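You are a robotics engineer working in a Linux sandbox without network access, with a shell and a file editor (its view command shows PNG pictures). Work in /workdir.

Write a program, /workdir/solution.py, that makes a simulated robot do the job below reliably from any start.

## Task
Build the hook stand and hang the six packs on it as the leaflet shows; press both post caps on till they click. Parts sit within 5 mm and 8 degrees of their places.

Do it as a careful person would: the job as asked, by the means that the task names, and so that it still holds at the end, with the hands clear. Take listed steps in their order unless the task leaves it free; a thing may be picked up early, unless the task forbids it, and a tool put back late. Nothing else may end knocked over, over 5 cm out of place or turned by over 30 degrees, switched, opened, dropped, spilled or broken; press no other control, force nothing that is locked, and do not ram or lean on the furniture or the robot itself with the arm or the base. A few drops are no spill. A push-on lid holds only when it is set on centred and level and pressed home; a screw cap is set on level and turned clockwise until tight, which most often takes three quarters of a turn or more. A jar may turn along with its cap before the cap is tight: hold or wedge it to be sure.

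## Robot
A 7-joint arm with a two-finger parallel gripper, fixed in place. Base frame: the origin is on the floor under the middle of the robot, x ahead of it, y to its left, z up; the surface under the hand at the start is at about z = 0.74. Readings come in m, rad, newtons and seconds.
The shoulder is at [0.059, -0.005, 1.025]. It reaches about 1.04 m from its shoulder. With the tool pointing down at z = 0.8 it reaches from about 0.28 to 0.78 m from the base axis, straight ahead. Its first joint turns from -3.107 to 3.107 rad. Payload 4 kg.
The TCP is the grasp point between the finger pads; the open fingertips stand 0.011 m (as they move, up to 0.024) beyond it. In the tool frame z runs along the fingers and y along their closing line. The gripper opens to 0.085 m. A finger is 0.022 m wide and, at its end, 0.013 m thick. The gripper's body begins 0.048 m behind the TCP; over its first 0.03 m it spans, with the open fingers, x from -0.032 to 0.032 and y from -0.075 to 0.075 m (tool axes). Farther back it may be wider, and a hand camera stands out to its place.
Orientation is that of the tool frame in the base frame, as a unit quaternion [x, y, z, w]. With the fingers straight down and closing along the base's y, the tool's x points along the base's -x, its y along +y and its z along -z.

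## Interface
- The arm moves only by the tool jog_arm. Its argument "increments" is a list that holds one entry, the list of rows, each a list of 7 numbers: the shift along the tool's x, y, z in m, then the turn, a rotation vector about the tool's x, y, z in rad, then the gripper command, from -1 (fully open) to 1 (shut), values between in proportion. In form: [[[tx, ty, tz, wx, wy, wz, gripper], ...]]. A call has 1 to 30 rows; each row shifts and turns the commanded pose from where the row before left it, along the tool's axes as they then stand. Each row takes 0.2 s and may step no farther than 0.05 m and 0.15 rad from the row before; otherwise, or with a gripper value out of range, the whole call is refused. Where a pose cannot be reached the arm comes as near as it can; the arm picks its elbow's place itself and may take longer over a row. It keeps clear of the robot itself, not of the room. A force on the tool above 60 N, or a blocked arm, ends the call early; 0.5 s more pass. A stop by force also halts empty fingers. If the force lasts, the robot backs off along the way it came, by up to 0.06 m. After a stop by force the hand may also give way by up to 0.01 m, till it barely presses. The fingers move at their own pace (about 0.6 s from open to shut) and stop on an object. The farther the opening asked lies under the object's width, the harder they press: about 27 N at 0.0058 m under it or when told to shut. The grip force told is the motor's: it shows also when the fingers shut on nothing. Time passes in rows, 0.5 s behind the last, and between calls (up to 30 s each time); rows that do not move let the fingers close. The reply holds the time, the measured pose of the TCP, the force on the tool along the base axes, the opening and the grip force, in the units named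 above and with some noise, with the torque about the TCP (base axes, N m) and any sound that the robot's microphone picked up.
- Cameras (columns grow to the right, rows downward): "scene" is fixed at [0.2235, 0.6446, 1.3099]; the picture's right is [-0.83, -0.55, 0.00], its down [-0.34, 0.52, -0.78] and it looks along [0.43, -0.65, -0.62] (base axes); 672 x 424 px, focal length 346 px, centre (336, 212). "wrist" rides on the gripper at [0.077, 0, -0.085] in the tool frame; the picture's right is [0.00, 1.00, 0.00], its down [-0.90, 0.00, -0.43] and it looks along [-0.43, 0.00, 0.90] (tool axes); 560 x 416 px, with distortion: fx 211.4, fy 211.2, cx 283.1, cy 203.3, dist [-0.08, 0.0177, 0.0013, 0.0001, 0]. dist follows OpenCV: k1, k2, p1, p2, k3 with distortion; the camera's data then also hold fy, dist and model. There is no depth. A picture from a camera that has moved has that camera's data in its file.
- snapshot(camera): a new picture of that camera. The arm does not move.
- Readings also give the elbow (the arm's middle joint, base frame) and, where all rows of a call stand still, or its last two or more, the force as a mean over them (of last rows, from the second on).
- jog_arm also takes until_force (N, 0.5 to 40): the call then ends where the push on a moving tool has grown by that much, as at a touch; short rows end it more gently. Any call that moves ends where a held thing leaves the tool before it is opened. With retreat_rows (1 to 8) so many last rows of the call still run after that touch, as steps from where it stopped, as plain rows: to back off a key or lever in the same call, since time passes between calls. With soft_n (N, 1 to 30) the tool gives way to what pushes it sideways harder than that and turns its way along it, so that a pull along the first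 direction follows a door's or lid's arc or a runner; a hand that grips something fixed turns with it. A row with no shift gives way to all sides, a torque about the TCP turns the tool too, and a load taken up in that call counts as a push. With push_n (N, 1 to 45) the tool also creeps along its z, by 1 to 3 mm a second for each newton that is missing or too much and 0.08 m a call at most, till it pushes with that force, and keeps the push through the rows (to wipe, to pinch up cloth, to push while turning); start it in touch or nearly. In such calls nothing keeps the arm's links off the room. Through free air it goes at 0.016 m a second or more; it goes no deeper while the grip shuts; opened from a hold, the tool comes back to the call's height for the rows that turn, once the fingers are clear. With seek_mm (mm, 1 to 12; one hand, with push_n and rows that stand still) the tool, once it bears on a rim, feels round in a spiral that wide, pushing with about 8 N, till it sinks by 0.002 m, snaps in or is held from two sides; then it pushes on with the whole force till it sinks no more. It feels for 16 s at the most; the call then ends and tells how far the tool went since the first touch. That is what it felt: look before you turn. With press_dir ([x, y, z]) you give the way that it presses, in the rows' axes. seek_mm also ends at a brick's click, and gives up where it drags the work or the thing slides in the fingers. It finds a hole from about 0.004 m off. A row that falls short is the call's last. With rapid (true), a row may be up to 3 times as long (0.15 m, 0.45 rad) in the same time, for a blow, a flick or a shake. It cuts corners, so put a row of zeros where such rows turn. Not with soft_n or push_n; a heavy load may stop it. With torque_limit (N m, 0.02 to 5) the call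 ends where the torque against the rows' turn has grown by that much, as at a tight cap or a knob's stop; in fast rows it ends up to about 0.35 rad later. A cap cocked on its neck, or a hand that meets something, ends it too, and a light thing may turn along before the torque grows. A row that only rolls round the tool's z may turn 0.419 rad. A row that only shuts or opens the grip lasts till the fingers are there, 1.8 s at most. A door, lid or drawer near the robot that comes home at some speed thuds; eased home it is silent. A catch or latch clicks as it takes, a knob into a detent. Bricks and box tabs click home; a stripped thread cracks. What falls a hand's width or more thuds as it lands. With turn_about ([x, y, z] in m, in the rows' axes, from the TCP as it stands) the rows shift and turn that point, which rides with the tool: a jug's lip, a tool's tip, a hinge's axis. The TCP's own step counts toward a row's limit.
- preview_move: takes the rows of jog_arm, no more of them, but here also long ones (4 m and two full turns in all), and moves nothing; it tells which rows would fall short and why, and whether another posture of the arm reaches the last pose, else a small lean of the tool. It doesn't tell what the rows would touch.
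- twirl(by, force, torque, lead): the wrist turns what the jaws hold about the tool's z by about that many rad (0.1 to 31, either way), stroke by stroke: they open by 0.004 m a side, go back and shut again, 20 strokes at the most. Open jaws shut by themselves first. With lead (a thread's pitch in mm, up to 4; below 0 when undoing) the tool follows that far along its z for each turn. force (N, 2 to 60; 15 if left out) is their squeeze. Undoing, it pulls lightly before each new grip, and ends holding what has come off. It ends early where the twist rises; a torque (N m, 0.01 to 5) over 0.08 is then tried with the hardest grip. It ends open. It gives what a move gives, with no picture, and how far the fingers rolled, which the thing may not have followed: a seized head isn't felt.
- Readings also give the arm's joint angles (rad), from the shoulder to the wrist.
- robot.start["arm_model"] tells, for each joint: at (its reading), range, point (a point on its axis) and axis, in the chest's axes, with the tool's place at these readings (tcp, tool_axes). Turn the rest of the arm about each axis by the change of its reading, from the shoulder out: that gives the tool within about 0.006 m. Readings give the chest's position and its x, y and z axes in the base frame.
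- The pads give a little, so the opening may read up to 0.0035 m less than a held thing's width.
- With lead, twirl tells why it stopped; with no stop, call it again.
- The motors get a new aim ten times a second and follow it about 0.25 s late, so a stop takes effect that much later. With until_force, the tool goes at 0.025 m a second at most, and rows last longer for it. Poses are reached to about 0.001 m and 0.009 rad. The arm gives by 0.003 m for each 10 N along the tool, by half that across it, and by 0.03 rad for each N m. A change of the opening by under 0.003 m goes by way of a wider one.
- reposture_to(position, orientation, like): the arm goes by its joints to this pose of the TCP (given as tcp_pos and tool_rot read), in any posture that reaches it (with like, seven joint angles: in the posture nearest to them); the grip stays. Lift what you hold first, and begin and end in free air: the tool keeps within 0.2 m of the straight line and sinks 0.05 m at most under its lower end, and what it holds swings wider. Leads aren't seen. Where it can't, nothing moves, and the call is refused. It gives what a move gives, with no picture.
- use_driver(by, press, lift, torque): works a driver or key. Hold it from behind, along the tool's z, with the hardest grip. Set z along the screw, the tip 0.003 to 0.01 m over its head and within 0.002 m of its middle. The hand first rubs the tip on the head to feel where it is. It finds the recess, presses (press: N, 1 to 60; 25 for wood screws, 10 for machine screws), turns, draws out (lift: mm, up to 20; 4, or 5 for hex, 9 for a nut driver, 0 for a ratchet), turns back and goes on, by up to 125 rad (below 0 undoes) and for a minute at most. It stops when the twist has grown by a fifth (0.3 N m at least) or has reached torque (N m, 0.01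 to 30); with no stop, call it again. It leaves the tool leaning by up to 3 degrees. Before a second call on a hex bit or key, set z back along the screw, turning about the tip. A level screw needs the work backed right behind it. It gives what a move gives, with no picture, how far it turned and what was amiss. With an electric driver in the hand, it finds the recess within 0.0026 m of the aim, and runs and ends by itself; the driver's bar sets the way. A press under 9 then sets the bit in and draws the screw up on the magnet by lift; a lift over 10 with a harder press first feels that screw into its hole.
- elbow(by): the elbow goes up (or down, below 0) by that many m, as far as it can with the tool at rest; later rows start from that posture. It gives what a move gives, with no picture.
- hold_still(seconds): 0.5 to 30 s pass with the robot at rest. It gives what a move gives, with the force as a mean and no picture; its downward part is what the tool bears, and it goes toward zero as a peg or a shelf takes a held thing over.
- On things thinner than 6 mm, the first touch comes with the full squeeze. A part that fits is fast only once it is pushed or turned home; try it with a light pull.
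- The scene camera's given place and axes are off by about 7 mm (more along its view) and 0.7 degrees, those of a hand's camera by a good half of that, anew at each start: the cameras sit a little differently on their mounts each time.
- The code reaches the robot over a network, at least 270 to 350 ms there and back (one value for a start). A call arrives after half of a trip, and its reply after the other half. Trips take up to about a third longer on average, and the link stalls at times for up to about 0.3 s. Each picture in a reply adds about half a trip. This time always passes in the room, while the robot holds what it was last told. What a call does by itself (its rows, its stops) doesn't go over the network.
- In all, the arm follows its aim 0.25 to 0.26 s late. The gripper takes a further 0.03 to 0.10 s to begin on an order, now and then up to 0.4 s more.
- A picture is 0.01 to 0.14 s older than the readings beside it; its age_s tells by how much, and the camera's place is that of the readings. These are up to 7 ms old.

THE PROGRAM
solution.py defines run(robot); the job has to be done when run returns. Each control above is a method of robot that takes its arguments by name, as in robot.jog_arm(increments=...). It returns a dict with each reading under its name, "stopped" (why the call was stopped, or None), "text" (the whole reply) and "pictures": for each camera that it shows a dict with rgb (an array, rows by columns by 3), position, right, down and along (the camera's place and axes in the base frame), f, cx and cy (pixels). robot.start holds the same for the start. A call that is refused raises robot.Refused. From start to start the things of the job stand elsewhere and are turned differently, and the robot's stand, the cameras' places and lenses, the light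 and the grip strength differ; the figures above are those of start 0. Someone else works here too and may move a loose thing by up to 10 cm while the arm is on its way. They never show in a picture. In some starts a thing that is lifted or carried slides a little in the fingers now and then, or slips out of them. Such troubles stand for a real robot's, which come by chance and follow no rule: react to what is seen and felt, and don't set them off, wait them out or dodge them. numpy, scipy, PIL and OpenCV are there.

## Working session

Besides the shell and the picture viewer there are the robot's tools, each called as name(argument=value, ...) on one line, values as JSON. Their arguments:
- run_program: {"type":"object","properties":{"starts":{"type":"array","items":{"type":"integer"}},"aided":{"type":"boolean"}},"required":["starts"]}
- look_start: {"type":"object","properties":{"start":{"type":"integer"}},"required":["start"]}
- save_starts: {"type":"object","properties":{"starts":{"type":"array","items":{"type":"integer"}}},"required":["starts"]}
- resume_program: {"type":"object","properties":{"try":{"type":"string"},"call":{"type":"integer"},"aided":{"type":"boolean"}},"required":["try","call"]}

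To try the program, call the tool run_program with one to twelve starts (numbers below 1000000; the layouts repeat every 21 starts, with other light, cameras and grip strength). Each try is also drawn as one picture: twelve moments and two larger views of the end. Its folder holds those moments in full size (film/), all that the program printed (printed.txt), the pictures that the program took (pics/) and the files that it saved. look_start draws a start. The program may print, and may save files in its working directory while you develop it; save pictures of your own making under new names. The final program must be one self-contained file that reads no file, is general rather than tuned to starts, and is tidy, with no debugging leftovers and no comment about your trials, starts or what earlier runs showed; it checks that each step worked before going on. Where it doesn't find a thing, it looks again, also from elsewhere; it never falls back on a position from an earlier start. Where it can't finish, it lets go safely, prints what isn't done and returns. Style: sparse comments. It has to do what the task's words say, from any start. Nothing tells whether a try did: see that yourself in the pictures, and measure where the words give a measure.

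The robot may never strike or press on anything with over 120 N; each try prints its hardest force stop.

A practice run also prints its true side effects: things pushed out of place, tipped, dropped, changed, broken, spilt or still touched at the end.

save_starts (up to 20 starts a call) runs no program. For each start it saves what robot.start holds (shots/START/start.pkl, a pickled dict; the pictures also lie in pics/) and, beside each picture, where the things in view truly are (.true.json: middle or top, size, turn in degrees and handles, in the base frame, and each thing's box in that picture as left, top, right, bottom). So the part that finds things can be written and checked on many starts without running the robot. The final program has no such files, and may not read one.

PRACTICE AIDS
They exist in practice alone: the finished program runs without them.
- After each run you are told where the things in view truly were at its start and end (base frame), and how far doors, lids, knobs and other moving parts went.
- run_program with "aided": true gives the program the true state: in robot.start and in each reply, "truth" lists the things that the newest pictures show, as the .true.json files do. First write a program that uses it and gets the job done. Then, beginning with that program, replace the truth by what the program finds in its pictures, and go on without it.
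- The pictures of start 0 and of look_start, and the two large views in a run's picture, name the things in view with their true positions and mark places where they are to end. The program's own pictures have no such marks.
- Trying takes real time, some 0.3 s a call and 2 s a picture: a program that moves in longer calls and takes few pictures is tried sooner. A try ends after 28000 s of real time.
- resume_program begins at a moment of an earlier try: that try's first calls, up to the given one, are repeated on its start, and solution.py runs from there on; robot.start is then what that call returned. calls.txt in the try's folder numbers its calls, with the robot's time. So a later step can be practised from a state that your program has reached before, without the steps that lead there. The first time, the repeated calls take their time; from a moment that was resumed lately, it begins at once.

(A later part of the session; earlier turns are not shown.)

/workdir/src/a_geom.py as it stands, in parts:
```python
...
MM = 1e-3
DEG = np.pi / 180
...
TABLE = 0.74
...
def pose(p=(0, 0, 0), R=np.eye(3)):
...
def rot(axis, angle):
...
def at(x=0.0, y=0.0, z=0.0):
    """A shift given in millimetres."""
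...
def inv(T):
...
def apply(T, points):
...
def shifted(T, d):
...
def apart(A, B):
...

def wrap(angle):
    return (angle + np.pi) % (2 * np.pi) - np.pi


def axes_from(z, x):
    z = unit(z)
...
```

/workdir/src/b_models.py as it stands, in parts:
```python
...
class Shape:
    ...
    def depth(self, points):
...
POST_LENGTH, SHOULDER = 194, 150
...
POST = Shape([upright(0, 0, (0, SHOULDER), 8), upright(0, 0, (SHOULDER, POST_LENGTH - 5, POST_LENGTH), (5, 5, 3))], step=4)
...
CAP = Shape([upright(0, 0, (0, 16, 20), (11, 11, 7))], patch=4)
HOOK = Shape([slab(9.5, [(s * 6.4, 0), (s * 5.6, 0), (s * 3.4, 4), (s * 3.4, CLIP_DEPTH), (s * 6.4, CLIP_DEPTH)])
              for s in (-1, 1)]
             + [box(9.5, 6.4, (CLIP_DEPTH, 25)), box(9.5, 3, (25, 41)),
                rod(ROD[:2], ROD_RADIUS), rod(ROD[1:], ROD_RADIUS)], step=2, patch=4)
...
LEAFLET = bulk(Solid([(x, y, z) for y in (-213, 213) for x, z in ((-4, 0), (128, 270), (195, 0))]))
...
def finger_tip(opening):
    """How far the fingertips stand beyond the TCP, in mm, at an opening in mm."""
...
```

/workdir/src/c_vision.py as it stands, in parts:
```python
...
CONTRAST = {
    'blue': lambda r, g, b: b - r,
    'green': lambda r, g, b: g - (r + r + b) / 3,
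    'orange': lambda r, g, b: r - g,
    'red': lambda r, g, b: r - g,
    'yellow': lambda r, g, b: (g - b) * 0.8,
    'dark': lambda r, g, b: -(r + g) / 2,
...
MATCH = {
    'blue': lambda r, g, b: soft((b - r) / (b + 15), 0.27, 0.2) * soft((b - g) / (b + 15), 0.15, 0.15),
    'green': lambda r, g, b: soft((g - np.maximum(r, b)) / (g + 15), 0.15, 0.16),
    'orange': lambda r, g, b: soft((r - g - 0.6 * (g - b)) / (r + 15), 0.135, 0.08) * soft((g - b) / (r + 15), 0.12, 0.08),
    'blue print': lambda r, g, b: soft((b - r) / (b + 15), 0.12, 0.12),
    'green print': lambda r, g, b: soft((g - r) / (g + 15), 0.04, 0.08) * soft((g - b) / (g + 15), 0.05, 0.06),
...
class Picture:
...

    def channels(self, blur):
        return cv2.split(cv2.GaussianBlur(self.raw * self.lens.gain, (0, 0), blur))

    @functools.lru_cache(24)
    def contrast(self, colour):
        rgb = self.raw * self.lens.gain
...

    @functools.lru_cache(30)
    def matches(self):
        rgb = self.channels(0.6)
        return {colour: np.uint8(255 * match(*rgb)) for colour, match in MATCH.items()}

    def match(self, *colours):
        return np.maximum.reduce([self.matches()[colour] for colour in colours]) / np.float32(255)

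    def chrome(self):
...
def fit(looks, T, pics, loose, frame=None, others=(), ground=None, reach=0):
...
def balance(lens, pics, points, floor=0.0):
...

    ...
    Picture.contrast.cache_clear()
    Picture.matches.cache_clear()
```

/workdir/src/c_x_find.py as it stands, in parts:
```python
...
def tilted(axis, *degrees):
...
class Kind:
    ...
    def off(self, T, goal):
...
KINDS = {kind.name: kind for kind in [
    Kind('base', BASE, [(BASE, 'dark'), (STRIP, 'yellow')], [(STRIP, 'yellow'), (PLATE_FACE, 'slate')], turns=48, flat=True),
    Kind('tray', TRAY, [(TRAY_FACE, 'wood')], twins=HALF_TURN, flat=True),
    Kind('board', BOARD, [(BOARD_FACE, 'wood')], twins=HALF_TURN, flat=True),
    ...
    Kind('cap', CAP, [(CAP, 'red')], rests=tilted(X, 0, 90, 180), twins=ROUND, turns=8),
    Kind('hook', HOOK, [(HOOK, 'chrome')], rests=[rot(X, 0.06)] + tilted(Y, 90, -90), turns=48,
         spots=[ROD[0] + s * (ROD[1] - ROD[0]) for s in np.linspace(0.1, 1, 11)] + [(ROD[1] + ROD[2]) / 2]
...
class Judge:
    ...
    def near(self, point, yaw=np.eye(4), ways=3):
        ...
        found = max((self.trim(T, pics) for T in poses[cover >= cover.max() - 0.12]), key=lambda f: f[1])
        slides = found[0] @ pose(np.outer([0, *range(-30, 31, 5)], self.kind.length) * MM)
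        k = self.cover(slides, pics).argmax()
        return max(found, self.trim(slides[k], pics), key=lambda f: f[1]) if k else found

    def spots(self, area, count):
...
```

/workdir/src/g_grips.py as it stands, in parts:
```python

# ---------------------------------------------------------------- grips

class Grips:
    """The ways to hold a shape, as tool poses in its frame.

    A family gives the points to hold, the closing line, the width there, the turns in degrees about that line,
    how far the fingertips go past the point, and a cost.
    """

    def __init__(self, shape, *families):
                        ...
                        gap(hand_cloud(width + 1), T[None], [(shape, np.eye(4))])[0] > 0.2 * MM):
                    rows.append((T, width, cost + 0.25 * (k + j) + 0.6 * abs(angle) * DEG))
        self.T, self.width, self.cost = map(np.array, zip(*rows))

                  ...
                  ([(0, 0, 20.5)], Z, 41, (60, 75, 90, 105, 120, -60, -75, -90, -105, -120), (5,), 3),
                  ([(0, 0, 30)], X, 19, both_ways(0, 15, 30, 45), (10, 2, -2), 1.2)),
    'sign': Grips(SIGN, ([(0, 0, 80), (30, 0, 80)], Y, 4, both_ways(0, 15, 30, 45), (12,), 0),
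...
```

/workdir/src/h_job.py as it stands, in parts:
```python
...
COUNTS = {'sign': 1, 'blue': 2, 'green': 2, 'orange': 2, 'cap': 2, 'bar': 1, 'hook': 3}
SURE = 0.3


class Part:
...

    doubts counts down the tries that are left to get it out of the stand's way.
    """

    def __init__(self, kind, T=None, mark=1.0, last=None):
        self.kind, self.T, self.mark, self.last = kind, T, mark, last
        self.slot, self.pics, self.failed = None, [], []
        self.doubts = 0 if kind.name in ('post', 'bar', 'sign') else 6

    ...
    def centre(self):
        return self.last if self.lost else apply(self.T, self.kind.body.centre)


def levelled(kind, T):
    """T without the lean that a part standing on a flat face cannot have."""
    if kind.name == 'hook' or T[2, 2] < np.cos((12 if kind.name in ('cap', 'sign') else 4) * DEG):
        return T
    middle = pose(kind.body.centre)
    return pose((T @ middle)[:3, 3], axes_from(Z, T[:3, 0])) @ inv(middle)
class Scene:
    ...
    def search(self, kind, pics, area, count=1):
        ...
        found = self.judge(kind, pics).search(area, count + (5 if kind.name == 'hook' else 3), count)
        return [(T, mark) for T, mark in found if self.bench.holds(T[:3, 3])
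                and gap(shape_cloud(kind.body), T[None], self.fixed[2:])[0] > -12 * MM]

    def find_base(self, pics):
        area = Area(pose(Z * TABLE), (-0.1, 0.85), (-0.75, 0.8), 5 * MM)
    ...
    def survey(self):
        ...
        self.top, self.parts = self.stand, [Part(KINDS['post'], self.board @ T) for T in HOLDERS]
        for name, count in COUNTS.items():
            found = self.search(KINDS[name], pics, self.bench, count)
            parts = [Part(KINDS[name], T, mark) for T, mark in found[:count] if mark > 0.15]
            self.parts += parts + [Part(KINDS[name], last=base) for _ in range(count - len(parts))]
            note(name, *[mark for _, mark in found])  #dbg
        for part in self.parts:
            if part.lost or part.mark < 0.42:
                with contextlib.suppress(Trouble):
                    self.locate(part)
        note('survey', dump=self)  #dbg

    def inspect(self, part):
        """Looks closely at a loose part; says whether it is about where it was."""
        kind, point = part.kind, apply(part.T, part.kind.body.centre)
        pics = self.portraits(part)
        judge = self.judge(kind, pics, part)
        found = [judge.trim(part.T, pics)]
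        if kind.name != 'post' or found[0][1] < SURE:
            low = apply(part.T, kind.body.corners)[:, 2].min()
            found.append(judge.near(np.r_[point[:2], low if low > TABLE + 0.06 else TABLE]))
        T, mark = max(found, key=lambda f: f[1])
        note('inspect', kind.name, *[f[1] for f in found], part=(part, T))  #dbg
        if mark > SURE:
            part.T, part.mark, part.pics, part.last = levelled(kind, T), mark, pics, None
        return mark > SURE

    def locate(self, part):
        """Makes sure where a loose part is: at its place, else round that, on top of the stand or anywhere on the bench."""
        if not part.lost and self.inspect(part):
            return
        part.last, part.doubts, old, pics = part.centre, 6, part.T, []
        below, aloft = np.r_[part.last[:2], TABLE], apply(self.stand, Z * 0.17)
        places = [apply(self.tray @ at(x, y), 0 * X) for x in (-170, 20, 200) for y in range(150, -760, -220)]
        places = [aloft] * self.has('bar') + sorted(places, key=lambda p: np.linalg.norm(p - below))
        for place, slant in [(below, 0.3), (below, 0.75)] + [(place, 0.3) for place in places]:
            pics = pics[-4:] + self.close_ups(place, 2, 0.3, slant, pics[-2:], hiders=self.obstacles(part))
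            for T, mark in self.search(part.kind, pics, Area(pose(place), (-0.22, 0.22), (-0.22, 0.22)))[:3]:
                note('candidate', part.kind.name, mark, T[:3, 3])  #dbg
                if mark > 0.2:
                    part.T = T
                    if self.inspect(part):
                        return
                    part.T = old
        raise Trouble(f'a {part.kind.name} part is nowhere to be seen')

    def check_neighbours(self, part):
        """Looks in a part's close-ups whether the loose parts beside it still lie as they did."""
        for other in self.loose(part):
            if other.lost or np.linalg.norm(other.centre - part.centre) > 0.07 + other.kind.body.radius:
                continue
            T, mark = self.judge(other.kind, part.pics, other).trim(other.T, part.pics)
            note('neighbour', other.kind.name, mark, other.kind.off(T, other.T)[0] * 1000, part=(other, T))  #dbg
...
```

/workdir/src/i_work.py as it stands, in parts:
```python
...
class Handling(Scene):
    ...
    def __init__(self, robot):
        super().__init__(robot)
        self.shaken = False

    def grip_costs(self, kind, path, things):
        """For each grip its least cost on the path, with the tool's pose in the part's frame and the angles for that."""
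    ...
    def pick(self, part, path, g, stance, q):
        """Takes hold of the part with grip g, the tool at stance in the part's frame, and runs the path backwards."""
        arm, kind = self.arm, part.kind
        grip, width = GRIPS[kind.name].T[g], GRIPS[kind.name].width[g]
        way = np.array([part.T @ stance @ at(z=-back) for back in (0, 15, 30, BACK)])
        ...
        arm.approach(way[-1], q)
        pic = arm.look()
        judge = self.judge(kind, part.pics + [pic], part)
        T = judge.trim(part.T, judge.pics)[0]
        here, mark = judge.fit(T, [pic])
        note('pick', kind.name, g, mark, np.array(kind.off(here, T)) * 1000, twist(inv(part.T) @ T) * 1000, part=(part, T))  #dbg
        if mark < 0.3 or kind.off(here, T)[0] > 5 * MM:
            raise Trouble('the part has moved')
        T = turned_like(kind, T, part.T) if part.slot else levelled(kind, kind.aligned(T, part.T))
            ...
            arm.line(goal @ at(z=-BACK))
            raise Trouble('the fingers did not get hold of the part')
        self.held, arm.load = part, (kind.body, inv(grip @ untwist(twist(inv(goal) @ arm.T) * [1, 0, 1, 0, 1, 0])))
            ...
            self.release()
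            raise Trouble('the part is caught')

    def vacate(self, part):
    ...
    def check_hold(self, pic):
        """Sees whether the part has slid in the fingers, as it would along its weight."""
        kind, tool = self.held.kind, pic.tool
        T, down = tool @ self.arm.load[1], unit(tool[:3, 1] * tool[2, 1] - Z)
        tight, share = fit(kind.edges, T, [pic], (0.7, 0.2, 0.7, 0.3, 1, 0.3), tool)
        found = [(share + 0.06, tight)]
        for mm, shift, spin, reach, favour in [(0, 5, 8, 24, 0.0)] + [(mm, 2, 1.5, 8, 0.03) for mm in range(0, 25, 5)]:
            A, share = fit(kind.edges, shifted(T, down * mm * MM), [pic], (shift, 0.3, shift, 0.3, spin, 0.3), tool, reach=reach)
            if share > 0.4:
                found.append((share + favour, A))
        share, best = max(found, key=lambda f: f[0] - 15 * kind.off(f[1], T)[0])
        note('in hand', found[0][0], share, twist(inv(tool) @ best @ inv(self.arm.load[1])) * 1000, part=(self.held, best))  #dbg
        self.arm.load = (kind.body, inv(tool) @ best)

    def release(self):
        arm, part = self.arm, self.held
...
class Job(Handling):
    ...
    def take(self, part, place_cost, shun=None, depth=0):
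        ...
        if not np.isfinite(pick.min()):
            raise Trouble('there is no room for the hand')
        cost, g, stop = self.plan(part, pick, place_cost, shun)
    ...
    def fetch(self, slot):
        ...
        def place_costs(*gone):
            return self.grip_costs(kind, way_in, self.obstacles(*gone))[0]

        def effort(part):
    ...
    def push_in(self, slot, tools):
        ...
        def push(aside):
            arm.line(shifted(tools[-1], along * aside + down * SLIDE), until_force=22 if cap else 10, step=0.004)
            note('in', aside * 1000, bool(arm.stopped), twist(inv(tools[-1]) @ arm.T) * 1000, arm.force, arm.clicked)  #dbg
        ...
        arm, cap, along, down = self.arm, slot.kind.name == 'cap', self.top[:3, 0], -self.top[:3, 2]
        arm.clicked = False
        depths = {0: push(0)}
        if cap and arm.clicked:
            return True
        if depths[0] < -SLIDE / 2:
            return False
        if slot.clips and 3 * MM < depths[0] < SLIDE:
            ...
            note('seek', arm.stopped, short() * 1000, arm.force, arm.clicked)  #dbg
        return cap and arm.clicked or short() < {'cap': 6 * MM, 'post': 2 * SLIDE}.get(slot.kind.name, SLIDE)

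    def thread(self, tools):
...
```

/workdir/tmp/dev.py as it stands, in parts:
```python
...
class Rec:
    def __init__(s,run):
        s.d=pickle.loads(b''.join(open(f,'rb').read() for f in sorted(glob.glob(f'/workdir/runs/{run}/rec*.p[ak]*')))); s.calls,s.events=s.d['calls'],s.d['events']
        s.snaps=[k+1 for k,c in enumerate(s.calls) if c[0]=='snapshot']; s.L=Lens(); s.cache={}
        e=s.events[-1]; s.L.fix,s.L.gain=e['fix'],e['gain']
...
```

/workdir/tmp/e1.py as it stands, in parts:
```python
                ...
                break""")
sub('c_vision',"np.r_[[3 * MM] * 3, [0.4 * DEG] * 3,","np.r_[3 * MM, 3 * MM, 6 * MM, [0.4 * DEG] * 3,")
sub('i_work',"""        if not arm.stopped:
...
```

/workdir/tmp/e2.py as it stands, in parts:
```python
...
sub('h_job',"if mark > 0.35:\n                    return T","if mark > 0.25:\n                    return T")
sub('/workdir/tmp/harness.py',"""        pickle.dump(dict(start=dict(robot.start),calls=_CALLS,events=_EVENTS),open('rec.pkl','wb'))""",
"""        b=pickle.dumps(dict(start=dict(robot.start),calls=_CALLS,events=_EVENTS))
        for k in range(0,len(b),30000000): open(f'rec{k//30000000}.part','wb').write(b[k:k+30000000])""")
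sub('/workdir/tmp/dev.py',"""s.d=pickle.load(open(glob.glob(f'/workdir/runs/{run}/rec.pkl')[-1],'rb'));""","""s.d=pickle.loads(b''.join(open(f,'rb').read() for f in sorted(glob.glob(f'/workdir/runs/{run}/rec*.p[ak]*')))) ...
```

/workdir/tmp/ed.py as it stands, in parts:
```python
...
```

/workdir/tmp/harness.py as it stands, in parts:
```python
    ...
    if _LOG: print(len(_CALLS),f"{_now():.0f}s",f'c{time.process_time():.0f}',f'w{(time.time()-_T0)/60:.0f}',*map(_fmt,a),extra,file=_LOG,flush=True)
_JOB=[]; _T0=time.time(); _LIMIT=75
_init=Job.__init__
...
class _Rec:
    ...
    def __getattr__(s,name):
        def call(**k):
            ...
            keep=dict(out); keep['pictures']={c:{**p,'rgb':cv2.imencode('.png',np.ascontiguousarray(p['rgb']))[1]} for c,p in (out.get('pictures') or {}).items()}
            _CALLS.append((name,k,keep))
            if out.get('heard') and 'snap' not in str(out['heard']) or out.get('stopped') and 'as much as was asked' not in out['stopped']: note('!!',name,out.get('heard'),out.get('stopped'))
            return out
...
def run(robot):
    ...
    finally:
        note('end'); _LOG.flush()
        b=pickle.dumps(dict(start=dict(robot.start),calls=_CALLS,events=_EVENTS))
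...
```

```bash
cd /workdir && grep -H " inspect hook" runs/01[45]_*/log.txt | python3 -c "
import sys,re
for l in sys.stdin:
    m=re.search(r' inspect (\w+) ([\d. ]+)(<err (.*?),(.*?),(.*?) t(\d+)/(\d+))?',l)
    k=max(map(float,m[2].split())); e=sum(float(x)**2 for x in m.groups()[3:6])**.5 if m[3] else 999
    if k>0.27 and e>6: print(l.strip()[5:130])
"; echo; grep -H " in hand 0\.[0-9]* 0\.[0-3]" runs/015_*/log.txt | cut -c6-150; echo; grep -H " inspect cap 0\.[0-3][0-9]* 0\.[0-3]" runs/01[45]_*/log.txt | cut -c6-130; grep -H " grip False 19" runs/01[45]_*/log.txt -A3 | cut -c6-150
```

```text
015_start108/log.txt:492 1122s c84 w17 inspect hook 0.28 0.23  <err -426.9,-4.6,12.2 t5/2>
015_start108/log.txt:500 1138s c85 w17 inspect hook 0.22 0.31  <err -394.5,15.5,16.5 t6/2>
015_start108/log.txt:527 1204s c87 w18 inspect hook 0.34 0.32  <err -394.5,17.7,17.1 t17/2>
015_start108/log.txt:556 1275s c91 w18 inspect hook 0.33 0.25  <err -394.1,17.9,17.8 t15/2>
015_start108/log.txt:587 1348s c94 w19 inspect hook 0.34 0.29  <err -394.7,18.7,17.6 t15/2>
015_start108/log.txt:615 1408s c97 w20 inspect hook 0.34 0.26  <err -398.5,22.2,16.6 t19/2>
015_start108/log.txt:643 1469s c100 w21 inspect hook 0.36 0.24  <err -399.1,22.7,15.6 t20/2>
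015_start108/log.txt:671 1531s c102 w22 inspect hook 0.36 0.27  <err -399.6,23.0,15.7 t16/2>
015_start108/log.txt:699 1594s c105 w23 inspect hook 0.35 0.35  <err -397.7,19.4,14.2 t16/2>
015_start108/log.txt:727 1660s c109 w23 inspect hook 0.27 0.28  <err -394.1,20.6,20.7 t19/2>
015_start108/log.txt:753 1721s c112 w24 inspect hook 0.30 0.33  <err -373.3,-1.6,13.1 t3/2>
015_start118/log.txt:924 2324s c161 w32 inspect hook 0.00 0.28  <err -53.2,8.2,-165.2 t90/3>
015_start124/log.txt:377 848s c67 w13 inspect hook 0.49 0.44  <err -1.4,-1.5,5.8 t90/91>
015_start124/log.txt:399 899s c69 w14 inspect hook 0.48 0.46  <err -1.4,-1.8,6.1 t90/91>
015_start124/log.txt:421 950s c71 w14 inspect hook 0.47 0.49  <err -1.6,-1.6,6.8 t87/91>

015_start111/log.txt:270 620s c62 w10 in hand 0.29 0.29 [-0.041 0.000 -0.031 -0.005 -0.358 0.007]  <err -3.0,-0.5,-0.2 t0/86>
015_start111/log.txt:280 653s c62 w11 in hand 0.31 0.31 [-0.047 0.000 -0.035 -0.011 -0.407 0.009]  <err -3.3,0.2,0.3 t0/85>
015_start111/log.txt:288 682s c62 w11 in hand 0.32 0.32 [-0.024 -0.000 -0.016 -0.000 -0.149 0.002]  <err -2.5,-0.2,-0.8 t0/86>
015_start111/log.txt:300 723s c63 w12 in hand 0.20 0.20 [-0.000 -0.000 0.009 0.000 0.094 0.001]  <err -1.2,0.5,1.5 t90/5>
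015_start111/log.txt:402 988s c73 w16 in hand 0.31 0.31 [-0.030 0.000 -0.023 -0.007 -0.229 0.006]  <err -3.1,0.1,-0.5 t0/87>
015_start111/log.txt:410 1018s c74 w17 in hand 0.17 0.17 [-0.015 0.000 -0.013 -0.006 -0.159 0.006]  <err -3.2,-0.5,-1.1 t0/92>
015_start111/log.txt:420 1050s c74 w18 in hand 0.17 0.17 [-0.022 0.000 -0.018 -0.004 -0.247 0.004]  <err -2.7,-0.2,-1.8 t0/93>
015_start111/log.txt:431 1093s c74 w18 in hand 0.17 0.17 [-0.052 0.000 -0.042 -0.002 -0.498 0.002]  <err -0.8,1.5,1.3 t90/3>
015_start118/log.txt:286 632s c62 w11 in hand 0.21 0.21 [0.3 0.0 0.2 -0.4 6.9 0.0]  <err -4.2,-23.5,0.3 t0/2>
015_start118/log.txt:294 661s c62 w12 in hand 0.23 0.23 [0.044 0.010 0.016 -0.332 1.353 -0.099]  <err -38.8,-49.7,-2.2 t0/3>
015_start118/log.txt:302 691s c62 w12 in hand 0.24 0.24 [0.1 0.0 0.0 -0.4 1.9 0.0]  <err -39.1,-49.4,-2.2 t0/3>
015_start118/log.txt:312 728s c63 w13 in hand 0.09 0.09 [-0.014 0.002 -0.009 -0.044 -0.345 -0.113]  <err 48.0,-41.6,-6.0 t4/7>

014_start107/log.txt:235 568s c124 w14 inspect cap 0.00 0.00  <err -198.1,-52.0,180.6 t3/0>
014_start107/log.txt:286 695s c143 w16 inspect cap 0.26 0.23  <err -1.2,1.3,-0.0 t0/0>
014_start107/log.txt:314 774s c152 w17 inspect cap 0.24 0.26  <err -1.4,1.8,0.4 t2/0>
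014_start107/log.txt:348 862s c164 w18 inspect cap 0.12 0.00  <err -367.6,590.3,2.1 t85/0>
014_start111/log.txt:65 182s c49 w5 inspect cap 0.00 0.12  <err -197.4,271.8,4.6 t92/0>
014_start113/log.txt:340 883s c178 w20 inspect cap 0.00 0.00  <err -31.6,79.2,0.0 t0/0>
014_start124/log.txt:217 516s c116 w13 inspect cap 0.00 0.00  <err -76.0,-105.0,62.7 t1/82>
014_start124/log.txt:250 593s c129 w14 inspect cap 0.35 0.22  <err -2.0,-2.6,-4.8 t22/82>
014_start124/log.txt:341 816s c154 w18 inspect cap 0.15 0.00  <err -0.3,0.1,1.1 t11/80>
014_start124/log.txt:362 874s c162 w19 inspect cap 0.20 0.00  <err 1.3,0.1,-0.8 t108/80>
014_start125/log.txt:294 678s c142 w16 inspect cap 0.00 0.00  <err -24.8,1.5,1.2 t0/180>
015_start111/log.txt:75 180s c19 w2 inspect cap 0.07 0.00  <err -185.9,264.6,2.5 t2/0>
```

```bash
cd /workdir && export OMP_NUM_THREADS=1 OPENBLAS_NUM_THREADS=1 && ls runs/014_*/rec* 2>/dev/null | head; cat > tmp/t60.py <<'E'
exec(open('tmp/dev.py').read())
V={'old':lambda r,g,b:r-g,'.45':lambda r,g,b:0.45*r-g,'.6':lambda r,g,b:0.6*r-g,'ratio':lambda r,g,b:110*(r-g)/(r+25)}
tot={k:[] for k in V}
for run in sys.argv[1:]:
    R=Rec(run)
    for e in R.ev('inspect','cap'):
        j=restore(R,e); part=j.parts[e['part'][2]]; P=R.before(e['call'],2); T=e['part'][1]; c=apply(T,CAP.centre)
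        ts=tr(R,e['call'],'cap')
        if not ts: continue
        t=min(ts,key=lambda t:np.linalg.norm(t[0]-c*1000))
        if np.linalg.norm(t[0]-c*1000)>20: continue
        out=[]
        for k,f in V.items():
            CONTRAST['red']=f; Picture.contrast.cache_clear()
            J=j.judge(part.kind,P,part); A,m=J.near(np.r_[c[:2],TABLE]); er=np.linalg.norm(apply(A,CAP.centre)*1000-t[0]); ti=np.arccos(np.clip(A[2,2],-1,1))/DEG
            out.append(f"{k} {m:.2f} e{er:.1f} t{ti:.0f}"); tot[k].append((m,er,abs(ti-t[1])>25))
        print(run[-3:],e['call'],'true',round(t[1]),' | '.join(out))
for k,v in tot.items(): print(k,np.mean(v,0))
E
python3 tmp/t60.py 015_start{107,108,111,112,113,116,117,118,120,124,125}
```

```text
runs/014_start116/rec.pkl
runs/014_start117/rec.pkl
107 165 true 0 old 0.71 e2.2 t1 | .45 0.88 e2.1 t1 | .6 0.87 e2.1 t0 | ratio 0.80 e2.1 t0
107 201 true 0 old 0.79 e0.7 t2 | .45 0.88 e0.6 t0 | .6 0.87 e0.7 t0 | ratio 0.83 e0.8 t1
108 218 true 0 old 0.68 e1.3 t0 | .45 0.88 e1.5 t0 | .6 0.86 e1.5 t0 | ratio 0.82 e1.5 t0
108 252 true 0 old 0.72 e0.8 t1 | .45 0.87 e1.0 t0 | .6 0.82 e0.9 t1 | ratio 0.83 e0.8 t2
111 67 true 0 old 0.45 e2.3 t83 | .45 0.59 e1.2 t3 | .6 0.60 e1.0 t1 | ratio 0.48 e2.2 t85
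111 107 true 0 old 0.48 e1.7 t86 | .45 0.63 e1.6 t2 | .6 0.61 e1.6 t2 | ratio 0.53 e1.5 t1
111 224 true 0 old 0.47 e1.1 t1 | .45 0.61 e1.7 t1 | .6 0.58 e1.1 t1 | ratio 0.53 e1.7 t1
111 257 true 0 old 0.42 e2.1 t85 | .45 0.66 e1.0 t1 | .6 0.60 e0.9 t1 | ratio 0.51 e0.3 t2
111 313 true 0 old 0.41 e1.1 t6 | .45 0.62 e2.1 t2 | .6 0.61 e1.1 t2 | ratio 0.50 e1.3 t5
111 387 true 0 old 0.45 e1.6 t88 | .45 0.64 e0.8 t1 | .6 0.61 e0.8 t1 | ratio 0.51 e0.4 t3
111 444 true 0 old 0.44 e1.4 t90 | .45 0.62 e0.9 t1 | .6 0.59 e1.0 t2 | ratio 0.51 e2.4 t5
112 283 true 0 old 0.68 e0.6 t0 | .45 0.73 e0.8 t0 | .6 0.73 e0.8 t0 | ratio 0.79 e0.7 t0
112 318 true 0 old 0.66 e2.0 t0 | .45 0.80 e2.1 t0 | .6 0.78 e2.1 t0 | ratio 0.70 e1.9 t0
113 319 true 0 old 0.71 e0.8 t3 | .45 0.84 e1.3 t5 | .6 0.84 e0.8 t2 | ratio 0.72 e1.4 t6
113 356 true 0 old 0.65 e1.5 t0 | .45 0.86 e1.0 t0 | .6 0.84 e1.0 t0 | ratio 0.74 e1.4 t1
116 171 true 0 old 0.68 e1.6 t4 | .45 0.90 e1.9 t2 | .6 0.88 e2.0 t0 | ratio 0.82 e2.2 t1
116 210 true 0 old 0.73 e1.8 t1 | .45 0.86 e1.5 t1 | .6 0.85 e1.6 t0 | ratio 0.79 e1.7 t0
117 173 true 0 old 0.66 e1.8 t1 | .45 0.82 e1.6 t1 | .6 0.81 e1.6 t1 | ratio 0.80 e1.6 t2
117 210 true 0 old 0.62 e1.6 t1 | .45 0.84 e1.8 t0 | .6 0.80 e1.9 t0 | ratio 0.70 e1.7 t0
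118 163 true 0 old 0.67 e1.2 t1 | .45 0.85 e1.2 t0 | .6 0.83 e1.3 t1 | ratio 0.76 e1.5 t3
118 200 true 0 old 0.71 e0.4 t1 | .45 0.72 e0.3 t2 | .6 0.72 e0.3 t2 | ratio 0.72 e0.6 t4
120 201 true 0 old 0.75 e1.2 t0 | .45 0.85 e1.3 t0 | .6 0.85 e1.2 t0 | ratio 0.83 e1.2 t0
120 239 true 0 old 0.65 e1.3 t1 | .45 0.72 e1.2 t0 | .6 0.73 e1.2 t1 | ratio 0.81 e1.1 t1
124 168 true 0 old 0.81 e1.6 t0 | .45 0.88 e1.6 t0 | .6 0.87 e1.6 t0 | ratio 0.88 e1.5 t0
124 203 true 0 old 0.84 e1.7 t1 | .45 0.92 e1.7 t0 | .6 0.90 e1.7 t0 | ratio 0.87 e1.7 t0
125 171 true 0 old 0.66 e0.8 t3 | .45 0.86 e0.6 t1 | .6 0.85 e0.6 t1 | ratio 0.76 e0.7 t4
125 207 true 90 old 0.68 e1.6 t84 | .45 0.79 e1.4 t86 | .6 0.80 e1.4 t86 | ratio 0.83 e1.4 t88
old [0.635 1.388 0.185]
.45 [0.783 1.335 0.   ]
.6 [0.766 1.264 0.   ]
ratio [0.717 1.388 0.037]
```

```bash
cd /workdir && export OMP_NUM_THREADS=1 OPENBLAS_NUM_THREADS=1 && cat > tmp/t61.py <<'E'
exec(open('tmp/dev.py').read())
V={'old':lambda r,g,b:r-g,'.5':lambda r,g,b:0.5*r-g}
out={}
def note(*a,**k): out[a[0]]=a[1:]
tot={}
for run in sys.argv[1:]:
    R=Rec(run)
    for what in ('sight','in hand','lean'):
      for e in R.ev(what,'cap' if what!='lean' else None)[:6]:
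        line=[]
        for k,f in V.items():
            CONTRAST['red']=f; Picture.contrast.cache_clear(); j=restore(R,e); P=R.before(e['call'],2)
            if what=='sight':
                part=j.parts[e['part'][2]]; j.sight(part.slot,P); v=[out['sight'][1],out['sight'][2]]
            elif what=='in hand':
                j.check_hold(P[-1]); v=[out['in hand'][1],np.linalg.norm(out['in hand'][2][:3])]
            else:
                j.follow_lean(P); v=[out['lean'][0],out['lean'][1][1]]
            tot.setdefault((what,k),[]).append(v)
for k,v in sorted(tot.items()): v=np.array(v); print(k,len(v),v.mean(0),np.sort(v[:,0])[:12].round(2),np.sort(v[:,1])[-4:].round(1))
a,b=np.array(tot['lean','old']),np.array(tot['lean','.5']); print(np.sort(b[:,1]-a[:,1]).round(1))
E
python3 tmp/t61.py 015_start{107,108,111,112,113,116,117,118,120,124,125}
```

```text
('in hand', '.5') 27 [0.76 0.22] [0.35 0.35 0.36 0.39 0.58 0.62 0.64 0.68 0.74 0.75 0.8  0.81] [0.5 1.1 1.2 1.2]
('in hand', 'old') 27 [0.713 0.132] [0.2  0.29 0.31 0.32 0.54 0.58 0.66 0.67 0.69 0.7  0.71 0.72] [0.3 0.4 0.4 0.6]
('lean', '.5') 66 [ 0.561 39.075] [0.38 0.42 0.42 0.43 0.44 0.46 0.48 0.48 0.49 0.5  0.5  0.5 ] [39.8 40.1 40.2 40.3]
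('lean', 'old') 66 [ 0.599 39.092] [0.45 0.47 0.47 0.49 0.49 0.49 0.5  0.51 0.52 0.52 0.53 0.54] [39.8 40.  40.1 40.3]
('sight', '.5') 22 [0.602 0.991] [0.29 0.45 0.46 0.5  0.56 0.56 0.56 0.58 0.6  0.61 0.61 0.61] [1.3 1.3 1.4 1.4]
('sight', 'old') 22 [0.823 0.938] [0.56 0.63 0.68 0.7  0.74 0.74 0.84 0.84 0.85 0.85 0.85 0.86] [1.2 1.2 1.4 1.4]
[-0.6 -0.2 -0.2 -0.1 -0.1 -0.1 -0.1 -0.1 -0.1 -0.1 -0.1 -0.1 -0.1 -0.1 -0.1 -0.1 -0.1 -0.1 -0.1 -0.1 -0.1 -0.1 -0.1 -0.1 -0.1 -0.  -0.  -0.  -0.  -0.  -0.  -0.  -0.
 -0.  -0.  -0.  -0.  -0.  -0.  -0.  -0.   0.   0.   0.   0.   0.   0.   0.   0.   0.   0.   0.   0.   0.1  0.1  0.1  0.1  0.1  0.1  0.1  0.1  0.1  0.1  0.2  0.3  0.5]
```

```bash
cd /workdir && export OMP_NUM_THREADS=1 OPENBLAS_NUM_THREADS=1 && sed -i "s/^V=.*/V={'old':lambda r,g,b:0.6*r-g,'.5':lambda r,g,b:0.7*r-g}/" tmp/t61.py && sed -i "s/^V=.*/V={'.7':lambda r,g,b:0.7*r-g,'.8':lambda r,g,b:0.8*r-g}/" tmp/t60.py && (python3 tmp/t61.py 015_start{107,108,111,112,113,116,117,118,120,124,125} | head -6 & python3 tmp/t60.py 015_start{107,108,111,112,113,116,117,118,120,124,125} | grep -E "^111|^\."; wait)
```

```text
111 67 true 0 .7 0.54 e1.2 t3 | .8 0.51 e1.1 t3
111 107 true 0 .7 0.58 e1.7 t1 | .8 0.56 e1.7 t1
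111 224 true 0 .7 0.57 e1.2 t1 | .8 0.54 e1.3 t1
111 257 true 0 .7 0.59 e0.9 t1 | .8 0.55 e0.6 t1
111 313 true 0 .7 0.57 e1.1 t3 | .8 0.50 e0.9 t1
111 387 true 0 .7 0.57 e0.8 t2 | .8 0.54 e0.7 t1
111 444 true 0 .7 0.58 e1.3 t1 | .8 0.52 e1.0 t2
.7 [0.747 1.3   0.   ]
.8 [0.717 1.267 0.   ]
('in hand', '.5') 27 [0.771 0.17 ] [0.33 0.34 0.35 0.39 0.59 0.61 0.62 0.73 0.73 0.78 0.81 0.83] [0.5 0.5 1.  1. ]
('in hand', 'old') 27 [0.767 0.208] [0.34 0.35 0.35 0.39 0.6  0.62 0.64 0.72 0.73 0.78 0.79 0.82] [0.5 1.  1.1 1.2]
('lean', '.5') 66 [ 0.578 39.086] [0.41 0.44 0.45 0.46 0.47 0.49 0.49 0.5  0.5  0.5  0.51 0.51] [39.8 40.1 40.1 40.3]
('lean', 'old') 66 [ 0.57  39.068] [0.39 0.43 0.43 0.44 0.45 0.48 0.49 0.49 0.5  0.5  0.5  0.5 ] [39.8 40.1 40.1 40.3]
('sight', '.5') 22 [0.716 1.027] [0.44 0.54 0.54 0.64 0.65 0.68 0.71 0.71 0.71 0.72 0.72 0.75] [1.2 1.3 1.3 1.4]
('sight', 'old') 22 [0.662 1.075] [0.36 0.5  0.51 0.56 0.6  0.6  0.63 0.65 0.66 0.67 0.68 0.69] [1.3 1.4 1.4 1.5]
```

```bash
cd /workdir && cat > tmp/p1.py <<'E'
exec(open('/workdir/tmp/ed.py').read())
sub('a_geom','''def wrap(angle):
    return (angle + np.pi) % (2 * np.pi) - np.pi


''','')
# vision: contrast, memory
sub('c_vision',"    'red': lambda r, g, b: r - g,\n","    'red': lambda r, g, b: 0.7 * r - g,\n")
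sub('c_vision','''    def channels(self, blur):
        return cv2.split(cv2.GaussianBlur(self.raw * self.lens.gain, (0, 0), blur))

    @functools.lru_cache(24)
''','''    def channels(self, blur):
        return cv2.split(cv2.GaussianBlur(self.raw * self.lens.gain, (0, 0), blur))

    @functools.lru_cache(12)
''')
sub('c_vision','''    @functools.lru_cache(30)
    def matches(self):
        rgb = self.channels(0.6)
        return {colour: np.uint8(255 * match(*rgb)) for colour, match in MATCH.items()}

    def match(self, *colours):
        return np.maximum.reduce([self.matches()[colour] for colour in colours]) / np.float32(255)
''','''    @functools.lru_cache(120)
    def shows(self, colour):
        return np.uint8(255 * MATCH[colour](*self.channels(0.6)))

    def match(self, *colours):
        return np.maximum.reduce([self.shows(colour) for colour in colours]) / np.float32(255)
''')
sub('c_vision','Picture.matches.cache_clear()','Picture.shows.cache_clear()')
# hooks may lie on their backs; posts are slid along by their edges
sub('c_x_find',"rests=[rot(X, 0.06)] + tilted(Y, 90, -90), turns=48,","turns=48,\n         rests=[rot(X, 0.06), rot(X, 0.24) @ rot(Y, np.pi)] + tilted(Y, 90, -90),")
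sub('c_x_find','''        slides = found[0] @ pose(np.outer([0, *range(-30, 31, 5)], self.kind.length) * MM)
        k = self.cover(slides, pics).argmax()
        return max(found, self.trim(slides[k], pics), key=lambda f: f[1]) if k else found
''','''        slides = found[0] @ pose(np.outer([0, *range(-60, 61, 6)], self.kind.length) * MM)
        if self.kind.name == 'post':
            slides = np.r_[slides, slides @ at(z=POST_LENGTH) @ rot(X, np.pi)]
            k = np.argmax([self.fit(T, pics)[1] for T in slides])
        else:
            k = self.cover(slides, pics).argmax()
        return max(found, self.trim(slides[k], pics), key=lambda f: f[1]) if k else found
''')
# grips
sub('g_grips','''    how far the fingertips go past the point, and a cost.
    """
''','''    how far the fingertips go past the point, and a cost. From a cost of LOOSE on, a grip is only good for moving.
    """
''')
sub('g_grips','''# ---------------------------------------------------------------- grips

''','''# ---------------------------------------------------------------- grips

LOOSE = 4


''')
sub('g_grips','''rows.append((T, width, cost + 0.25 * (k + j) + 0.6 * abs(angle) * DEG))
        self.T, self.width, self.cost = map(np.array, zip(*rows))''','''rows.append((T, width, cost + 0.25 * (k + j) + 0.6 * abs(angle) * DEG * (cost < LOOSE), cost >= LOOSE))
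        self.T, self.width, self.cost, self.loose = map(np.array, zip(*rows))''')
sub('g_grips','''                  ([(0, 0, 30)], X, 19, both_ways(0, 15, 30, 45), (10, 2, -2), 1.2)),''',
'''                  ([(0, 0, 30)], X, 19, both_ways(0, 15, 30, 45), (10,), 2),
                  ([(0, 0, 30)], X, 19, both_ways(0, 15, 30, 45), (2,), 5),
                  *[([(0, -30, 8), (0, -65, 8)], way, 5, both_ways(60, 90, 120) if way[2] else both_ways(0, 30, 150, 180), (4,), 5)
                    for way in (X, Z, unit(X + Z), unit(X - Z))]),''')
sub('i_work','''            return self.grip_costs(kind, way_in, self.obstacles(*gone))[0]
''','''            return np.where(GRIPS[kind.name].loose, np.inf, self.grip_costs(kind, way_in, self.obstacles(*gone))[0])
''')
# finding lost parts
sub('h_job','SURE = 0.3\n','WEAK, SURE, CERTAIN = 0.18, 0.3, 0.42\n')
sub('h_job','''    doubts counts down the tries that are left to get it out of the stand's way.
    """

    def __init__(self, kind, T=None, mark=1.0, last=None):
        self.kind, self.T, self.mark, self.last = kind, T, mark, last
        self.slot, self.pics, self.failed = None, [], []
''','''    doubts counts down the tries that are left to get it out of the stand's way. least is the mark that shows it to
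    be still at its place. failed and duds are the grips by which and the places at which it could not be taken.
    """

    def __init__(self, kind, T=None, last=None):
        self.kind, self.T, self.last, self.least = kind, T, last, SURE
        self.slot, self.pics, self.failed, self.duds = None, [], [], []
''')
sub('h_job','''        return [(T, mark) for T, mark in found if self.bench.holds(T[:3, 3])
                and gap(shape_cloud(kind.body), T[None], self.fixed[2:])[0] > -12 * MM]
''','''        return [(T, mark) for T, mark in found if self.bench.holds(T[:3, 3])
                and LEAFLET.depth(apply(inv(self.leaflet) @ T, [kind.body.centre])).min() > -10 * MM
                and gap(shape_cloud(kind.body), T[None], self.fixed[3:])[0] > -12 * MM]
''')
sub('h_job','''        for name, count in COUNTS.items():
            found = self.search(KINDS[name], pics, self.bench, count)
            parts = [Part(KINDS[name], T, mark) for T, mark in found[:count] if mark > 0.15]
            self.parts += parts + [Part(KINDS[name], last=base) for _ in range(count - len(parts))]
            note(name, *[mark for _, mark in found])  #dbg
        for part in self.parts:
            if part.lost or part.mark < 0.42:
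                with contextlib.suppress(Trouble):
                    self.locate(part)
''','''        unsure = []
        for name, count in COUNTS.items():
            found = self.search(KINDS[name], pics, self.bench, count)
            note(name, *[mark for _, mark in found])  #dbg
            for T, mark in (found + [(None, 0)] * count)[:count]:
                self.parts.append(Part(KINDS[name], T) if mark > 0.15 else Part(KINDS[name], last=base))
                unsure += self.parts[-1:] * bool(mark < CERTAIN)
        for part in unsure:
            with contextlib.suppress(Trouble):
                self.locate(part)
''')
s=open('/workdir/src/h_job.py').read()
a=s.index('    def inspect(self, part):'); b=s.index('    def check_neighbours')
s=s[:a]+'''    def inspect(self, part):
        """Looks closely at where a loose part is thought to be; gives its mark, its pose and the pictures."""
        kind, point = part.kind, apply(part.T, part.kind.body.centre)
        pics = self.portraits(part)
        judge = self.judge(kind, pics, part)
        found = [judge.trim(part.T, pics)]
        if kind.name != 'post' or found[0][1] < SURE or part.T[2, 2] < 0.9:
            low = apply(part.T, kind.body.corners)[:, 2].min()
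            found.append(judge.near(np.r_[point[:2], low if low > TABLE + 0.06 else TABLE]))
        T, mark = max(found, key=lambda f: f[1])
        note('inspect', kind.name, *[f[1] for f in found], part=(part, T))  #dbg
        return mark, levelled(kind, T), pics

    def hunt(self, part):
        """Inspects what looks like a lost part: round its last place, on top of the stand and all over the bench."""
        below, aloft, old, pics = np.r_[part.last[:2], TABLE], apply(self.stand, Z * 0.17), part.T, []
        places = [apply(self.tray @ at(x, y), 0 * X) for x in (-170, 20, 200) for y in range(150, -760, -220)]
        places = [aloft] * self.has('bar') + sorted(places, key=lambda p: np.linalg.norm(p - below))
        for place, slant in [(below, 0.3), (below, 0.75)] + [(place, 0.3) for place in places]:
            pics = pics[-4:] + self.close_ups(place, 2, 0.3, slant, pics[-2:], hiders=self.obstacles(part))
            for T, mark in self.search(part.kind, pics, Area(pose(place), (-0.22, 0.22), (-0.22, 0.22)))[:3]:
                note('candidate', part.kind.name, mark, T[:3, 3])  #dbg
                if mark > WEAK:
                    part.T = T
                    found, part.T = self.inspect(part), old
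                    yield found

    def locate(self, part):
        """Makes sure where a loose part is. A faint likeness is taken only when nothing better turns up."""
        def worth(mark, T, _):
            centre = apply(T, part.kind.body.centre)
            return mark * 0.7 ** sum(np.linalg.norm(centre - dud) < 0.04 for dud in part.duds) if mark > WEAK else 0

        best = None if part.lost else self.inspect(part)
        if best is None or best[0] < part.least:
            part.last, part.doubts = part.centre, 6
            for found in self.hunt(part):
                if best is None or found[0] > CERTAIN or worth(*found) > worth(*best):
                    best = found
                if found[0] > CERTAIN:
                    break
            if best is None or not worth(*best):
                raise Trouble(f'a {part.kind.name} part is nowhere to be seen')
        mark, part.T, part.pics = best
        part.last, part.least = None, min(SURE, 0.8 * mark)

'''+s[b:]
open('/workdir/src/h_job.py','w').write(s)
sub('i_work','''        if mark < 0.3 or kind.off(here, T)[0] > 5 * MM:
''','''        if mark < least or kind.off(here, T)[0] > 5 * MM:
''')
sub('i_work','''        arm, kind = self.arm, part.kind
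        grip, width =''','''        arm, kind, least = self.arm, part.kind, part.least
        grip, width =''')
E
python3 tmp/p1.py; grep -n "\.mark\b" src/h_job.py src/i_work.py
```

```text
(no output)
```

```bash
cd /workdir && cat > tmp/p2.py <<'E'
exec(open('/workdir/tmp/ed.py').read())
sub('i_work','''        arm, kind, least = self.arm, part.kind, part.least
''','''        arm, kind = self.arm, part.kind
''')
sub('i_work','''        if mark < least or kind.off(here, T)[0] > 5 * MM:
            raise Trouble('the part has moved')
''','''        if mark < min(part.least, SURE) or kind.off(here, T)[0] > 5 * MM:
            raise part.missed('the part has moved')
''')
sub('h_job','''        return self.last if self.lost else apply(self.T, self.kind.body.centre)
''','''        return self.last if self.lost else apply(self.T, self.kind.body.centre)

    def missed(self, reason):
        """Notes a vain try at taking the part; gives the trouble to raise."""
        self.least = CERTAIN if self.duds else self.least
        self.duds.append(self.centre)
        return Trouble(reason)
''')
sub('i_work',"raise Trouble('the fingers did not get hold of the part')","raise part.missed('the fingers did not get hold of the part')")
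sub('i_work',"raise Trouble('there is no room for the hand')","raise part.missed('there is no room for the hand')")
sub('i_work','''            raise Trouble('the part is caught')
''','''            raise part.missed('the part is caught')
        self.grip, part.least, part.duds = g, SURE, []
''')
sub('i_work','''        self.shaken = False

    def grip_costs''','''        self.shaken, self.grip = False, None

    def grip_costs''')
sub('i_work','''        """Sees whether the part has slid in the fingers, as it would along its weight."""
        kind, tool = self.held.kind, pic.tool
        T, down = tool @ self.arm.load[1], unit(tool[:3, 1] * tool[2, 1] - Z)
        tight, share = fit(kind.edges, T, [pic], (0.7, 0.2, 0.7, 0.3, 1, 0.3), tool)
        found = [(share + 0.06, tight)]
        for mm, shift, spin, reach, favour in [(0, 5, 8, 24, 0.0)] + [(mm, 2, 1.5, 8, 0.03) for mm in range(0, 25, 5)]:
            A, share = fit(kind.edges, shifted(T, down * mm * MM), [pic], (shift, 0.3, shift, 0.3, spin, 0.3), tool, reach=reach)
            if share > 0.4:
                found.append((share + favour, A))
        share, best = max(found, key=lambda f: f[0] - 15 * kind.off(f[1], T)[0])
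''','''        """Sees whether the part has slid or swung in the fingers; gives the share of its edges that were found."""
        def attempt(start, shift, spin, reach, favour):
            A, share = fit(kind.edges, start, [pic], (shift, 0.3, shift, 0.3, spin, 0.3), tool, reach=reach)
            return [(share + favour, A)] * (share > 0.4)

        kind, tool = self.held.kind, pic.tool
        T, down = tool @ self.arm.load[1], unit(tool[:3, 1] * tool[2, 1] - Z)
        tight, share = fit(kind.edges, T, [pic], (0.7, 0.2, 0.7, 0.3, 1, 0.3), tool)
        found = [(share + 0.06, tight)] + attempt(T, 5, 8, 24, 0)
        for mm in range(0, 25, 5):
            found += attempt(shifted(T, down * mm * MM), 2, 1.5, 8, 0.03)
        share, best = max(found, key=lambda f: f[0] - 15 * kind.off(f[1], T)[0])
        if share < CERTAIN:
            pads = tool @ at(z=finger_tip(self.arm.opening) - 6)
            for swing in tilted(Y, *both_ways(20, 40, 60, 80)):
                found += attempt(pads @ swing @ inv(pads) @ T, 5, 8, 24, -0.05)
            share, best = max(found, key=lambda f: f[0])
''')
sub('i_work','''        self.arm.load = (kind.body, inv(tool) @ best)
''','''        self.arm.load = (kind.body, inv(tool) @ best)
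        return share
''')
sub('i_work','''            pic = arm.look()
            self.check_hold(pic)
            if not sure and not self.check_stand([pic]):
                sure = True
                continue
''','''            pic, before = arm.look(), arm.load[1]
            if self.check_hold(pic) < 0.4 and len(self.held.failed) < 2:
                self.held.failed.append(self.grip)
                raise Trouble('the part is not held as it should be')
            if apart(before, arm.load[1])[1] > 8 * DEG:
                continue
            if not sure and not self.check_stand([pic]):
                sure = True
                continue
''')
sub('i_work','''down * SLIDE), until_force=22 if cap else 10, step=0.004)''','''down * slack), until_force=22 if cap else 10, step=0.004)''')
sub('i_work','''        arm.clicked = False
        depths = {0: push(0)}
''','''        arm.clicked, slack = False, 2 * SLIDE if slot.kind.name == 'post' else SLIDE
        depths = {0: push(0)}
''')
sub('i_work',"        if depths[0] < -SLIDE / 2:\n","        if depths[0] < SLIDE / 2 - slack:\n")
sub('i_work',"        return cap and arm.clicked or short() < {'cap': 6 * MM, 'post': 2 * SLIDE}.get(slot.kind.name, SLIDE)\n","        return (arm.clicked or short() < 6 * MM) if cap else short() < slack\n")
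# harness: stream the record to disk
sub('/workdir/tmp/harness.py',"""            _CALLS.append((name,k,keep))
""","""            if keep['pictures']:
                with open(f'pics{_N[0]//60}.bin','ab') as f: pickle.dump((len(_CALLS),keep['pictures']),f)
                _N[0]+=1; keep['pictures']={}
            _CALLS.append((name,k,keep))
""")
sub('/workdir/tmp/harness.py',"_JOB=[]; _T0=time.time(); _LIMIT=75","_JOB=[]; _N=[0]; _T0=time.time(); _LIMIT=70")
sub('/workdir/tmp/harness.py',"        note('end'); _LOG.flush()","        import resource; note('end','MB',resource.getrusage(0).ru_maxrss//1024); _LOG.flush()")
sub('/workdir/tmp/dev.py',"""        s.snaps=[""","""        for f in glob.glob(f'/workdir/runs/{run}/pics*.bin'):
            with open(f,'rb') as h, contextlib.suppress(EOFError):
                while True: k,p=pickle.load(h); s.calls[k][2]['pictures']=p
        s.snaps=[""")
E
python3 tmp/p2.py; export OMP_NUM_THREADS=1 OPENBLAS_NUM_THREADS=1; cat > tmp/t62.py <<'E'
import time; t=time.time()
exec(open('tmp/dev.py').read())
import resource
print(time.time()-t, {k:(len(g.T),int(g.loose.sum())) for k,g in GRIPS.items()}, resource.getrusage(0).ru_maxrss//1024)
def note(*a,**k): print('   ',*[np.round(x,2) if isinstance(x,(float,np.ndarray)) else x for x in a])
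class Stop(Exception): pass
R=Rec('015_start124')
e=[e for e in R.events if e['call']<=377][-1]; j=restore(R,e)
slot=next(s for s in j.slots if not s.done); print(slot.step)
part=j.parts[R.ev('inspect','hook')[-1]['part'][2]]; print((apply(inv(j.tray),part.centre)*1000).round(),part.T[:3,:3].round(2))
c,st,q=j.pick_costs(part,upward(part.T)); print(np.sort(c)[:8],GRIPS['hook'].width[np.argsort(c)[:8]])
R=Rec('015_start118')
for e in R.ev('in hand','hook'):
    if e['call'] in (286,294,302):
        j=restore(R,e); j.check_hold(R.before(e['call'],1)[0]); print(e['call'],(apply(j.arm.T@j.arm.load[1],HOOK.centre)*1000).round(), (j.arm.T@j.arm.load[1])[:3,1].round(2), tr(R,e['call'],'hook'))
R=Rec('015_start113')
for e in R.ev('inspect','post'):
    if e['part'][1][2,2]>0.9: continue
    j=restore(R,e); part=j.parts[e['part'][2]]; P=R.before(e['call'],2); J=j.judge(part.kind,P,part); T=e['part'][1]; c=apply(T,POST.centre)
    t0=time.time(); A,m=J.near(np.r_[c[:2],TABLE]); t=min(tr(R,e['call'],'post'),key=lambda t:np.linalg.norm(t[0]-c*1000)); print(e['call'],round(m,2),(apply(A,POST.centre)*1000-t[0]).round(),t,A[:3,2].round(2),T[:3,2].round(2),time.time()-t0)
E
python3 tmp/t62.py
```

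```text
1.6325619220733643 {'post': (48, 0), 'bar': (50, 0), 'cap': (48, 0), 'hook': (250, 108), 'sign': (27, 0), 'blue': (318, 0), 'orange': (318, 0), 'green': (318, 0)} 104
a hook
[177. 116.  16.] [[-0.03 -0.92  0.38]
 [ 0.02  0.38  0.93]
 [-1.    0.04  0.  ]]
[inf inf inf inf inf inf inf inf] [12.8 12.8 12.8 12.8 12.8 12.8 12.8 12.8]
    in hand 0.21 0.21 [ 0.27  0.01  0.16 -0.41  6.89  0.03]
286 [498. 179. 959.] [1.   0.03 0.01] [([288.0, 296.0, 746.0], 90, -77.0), ([502.0, 203.0, 959.0], 2, -117.0), ([494.0, 259.0, 918.0], 2, -88.0)]
    in hand 0.23 0.23 [ 0.04  0.01  0.02 -0.33  1.35 -0.1 ]
294 [498. 179. 960.] [1.   0.03 0.01] [([288.0, 296.0, 746.0], 90, -77.0), ([537.0, 229.0, 962.0], 3, -178.0), ([494.0, 259.0, 918.0], 3, -88.0)]
    in hand 0.24 0.24 [ 0.06  0.01  0.03 -0.44  1.88  0.  ]
302 [498. 179. 960.] [ 1.    0.03 -0.  ] [([288.0, 296.0, 746.0], 90, -77.0), ([537.0, 229.0, 962.0], 3, -178.0), ([494.0, 259.0, 918.0], 3, -88.0)]
132 0.62 [1. 0. 1.] ([329.0, -273.0, 756.0], 90, 146.0) [-0.56 -0.83 -0.01] [0.57 0.82 0.03] 0.9362387657165527
139 0.44 [ 2. -1. -3.] ([329.0, -273.0, 756.0], 90, 146.0) [-0.56 -0.83 -0.03] [-0.56 -0.83 -0.03] 0.8268678188323975
210 0.59 [ 1. -0.  1.] ([517.0, 248.0, 753.0], 87, 101.0) [-0.99 -0.14  0.05] [-0.99 -0.14  0.04] 0.8518667221069336
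217 0.58 [ 1. -0.  1.] ([517.0, 248.0, 753.0], 87, 101.0) [-0.99 -0.14  0.05] [-0.99 -0.14  0.04] 0.7651429176330566
```

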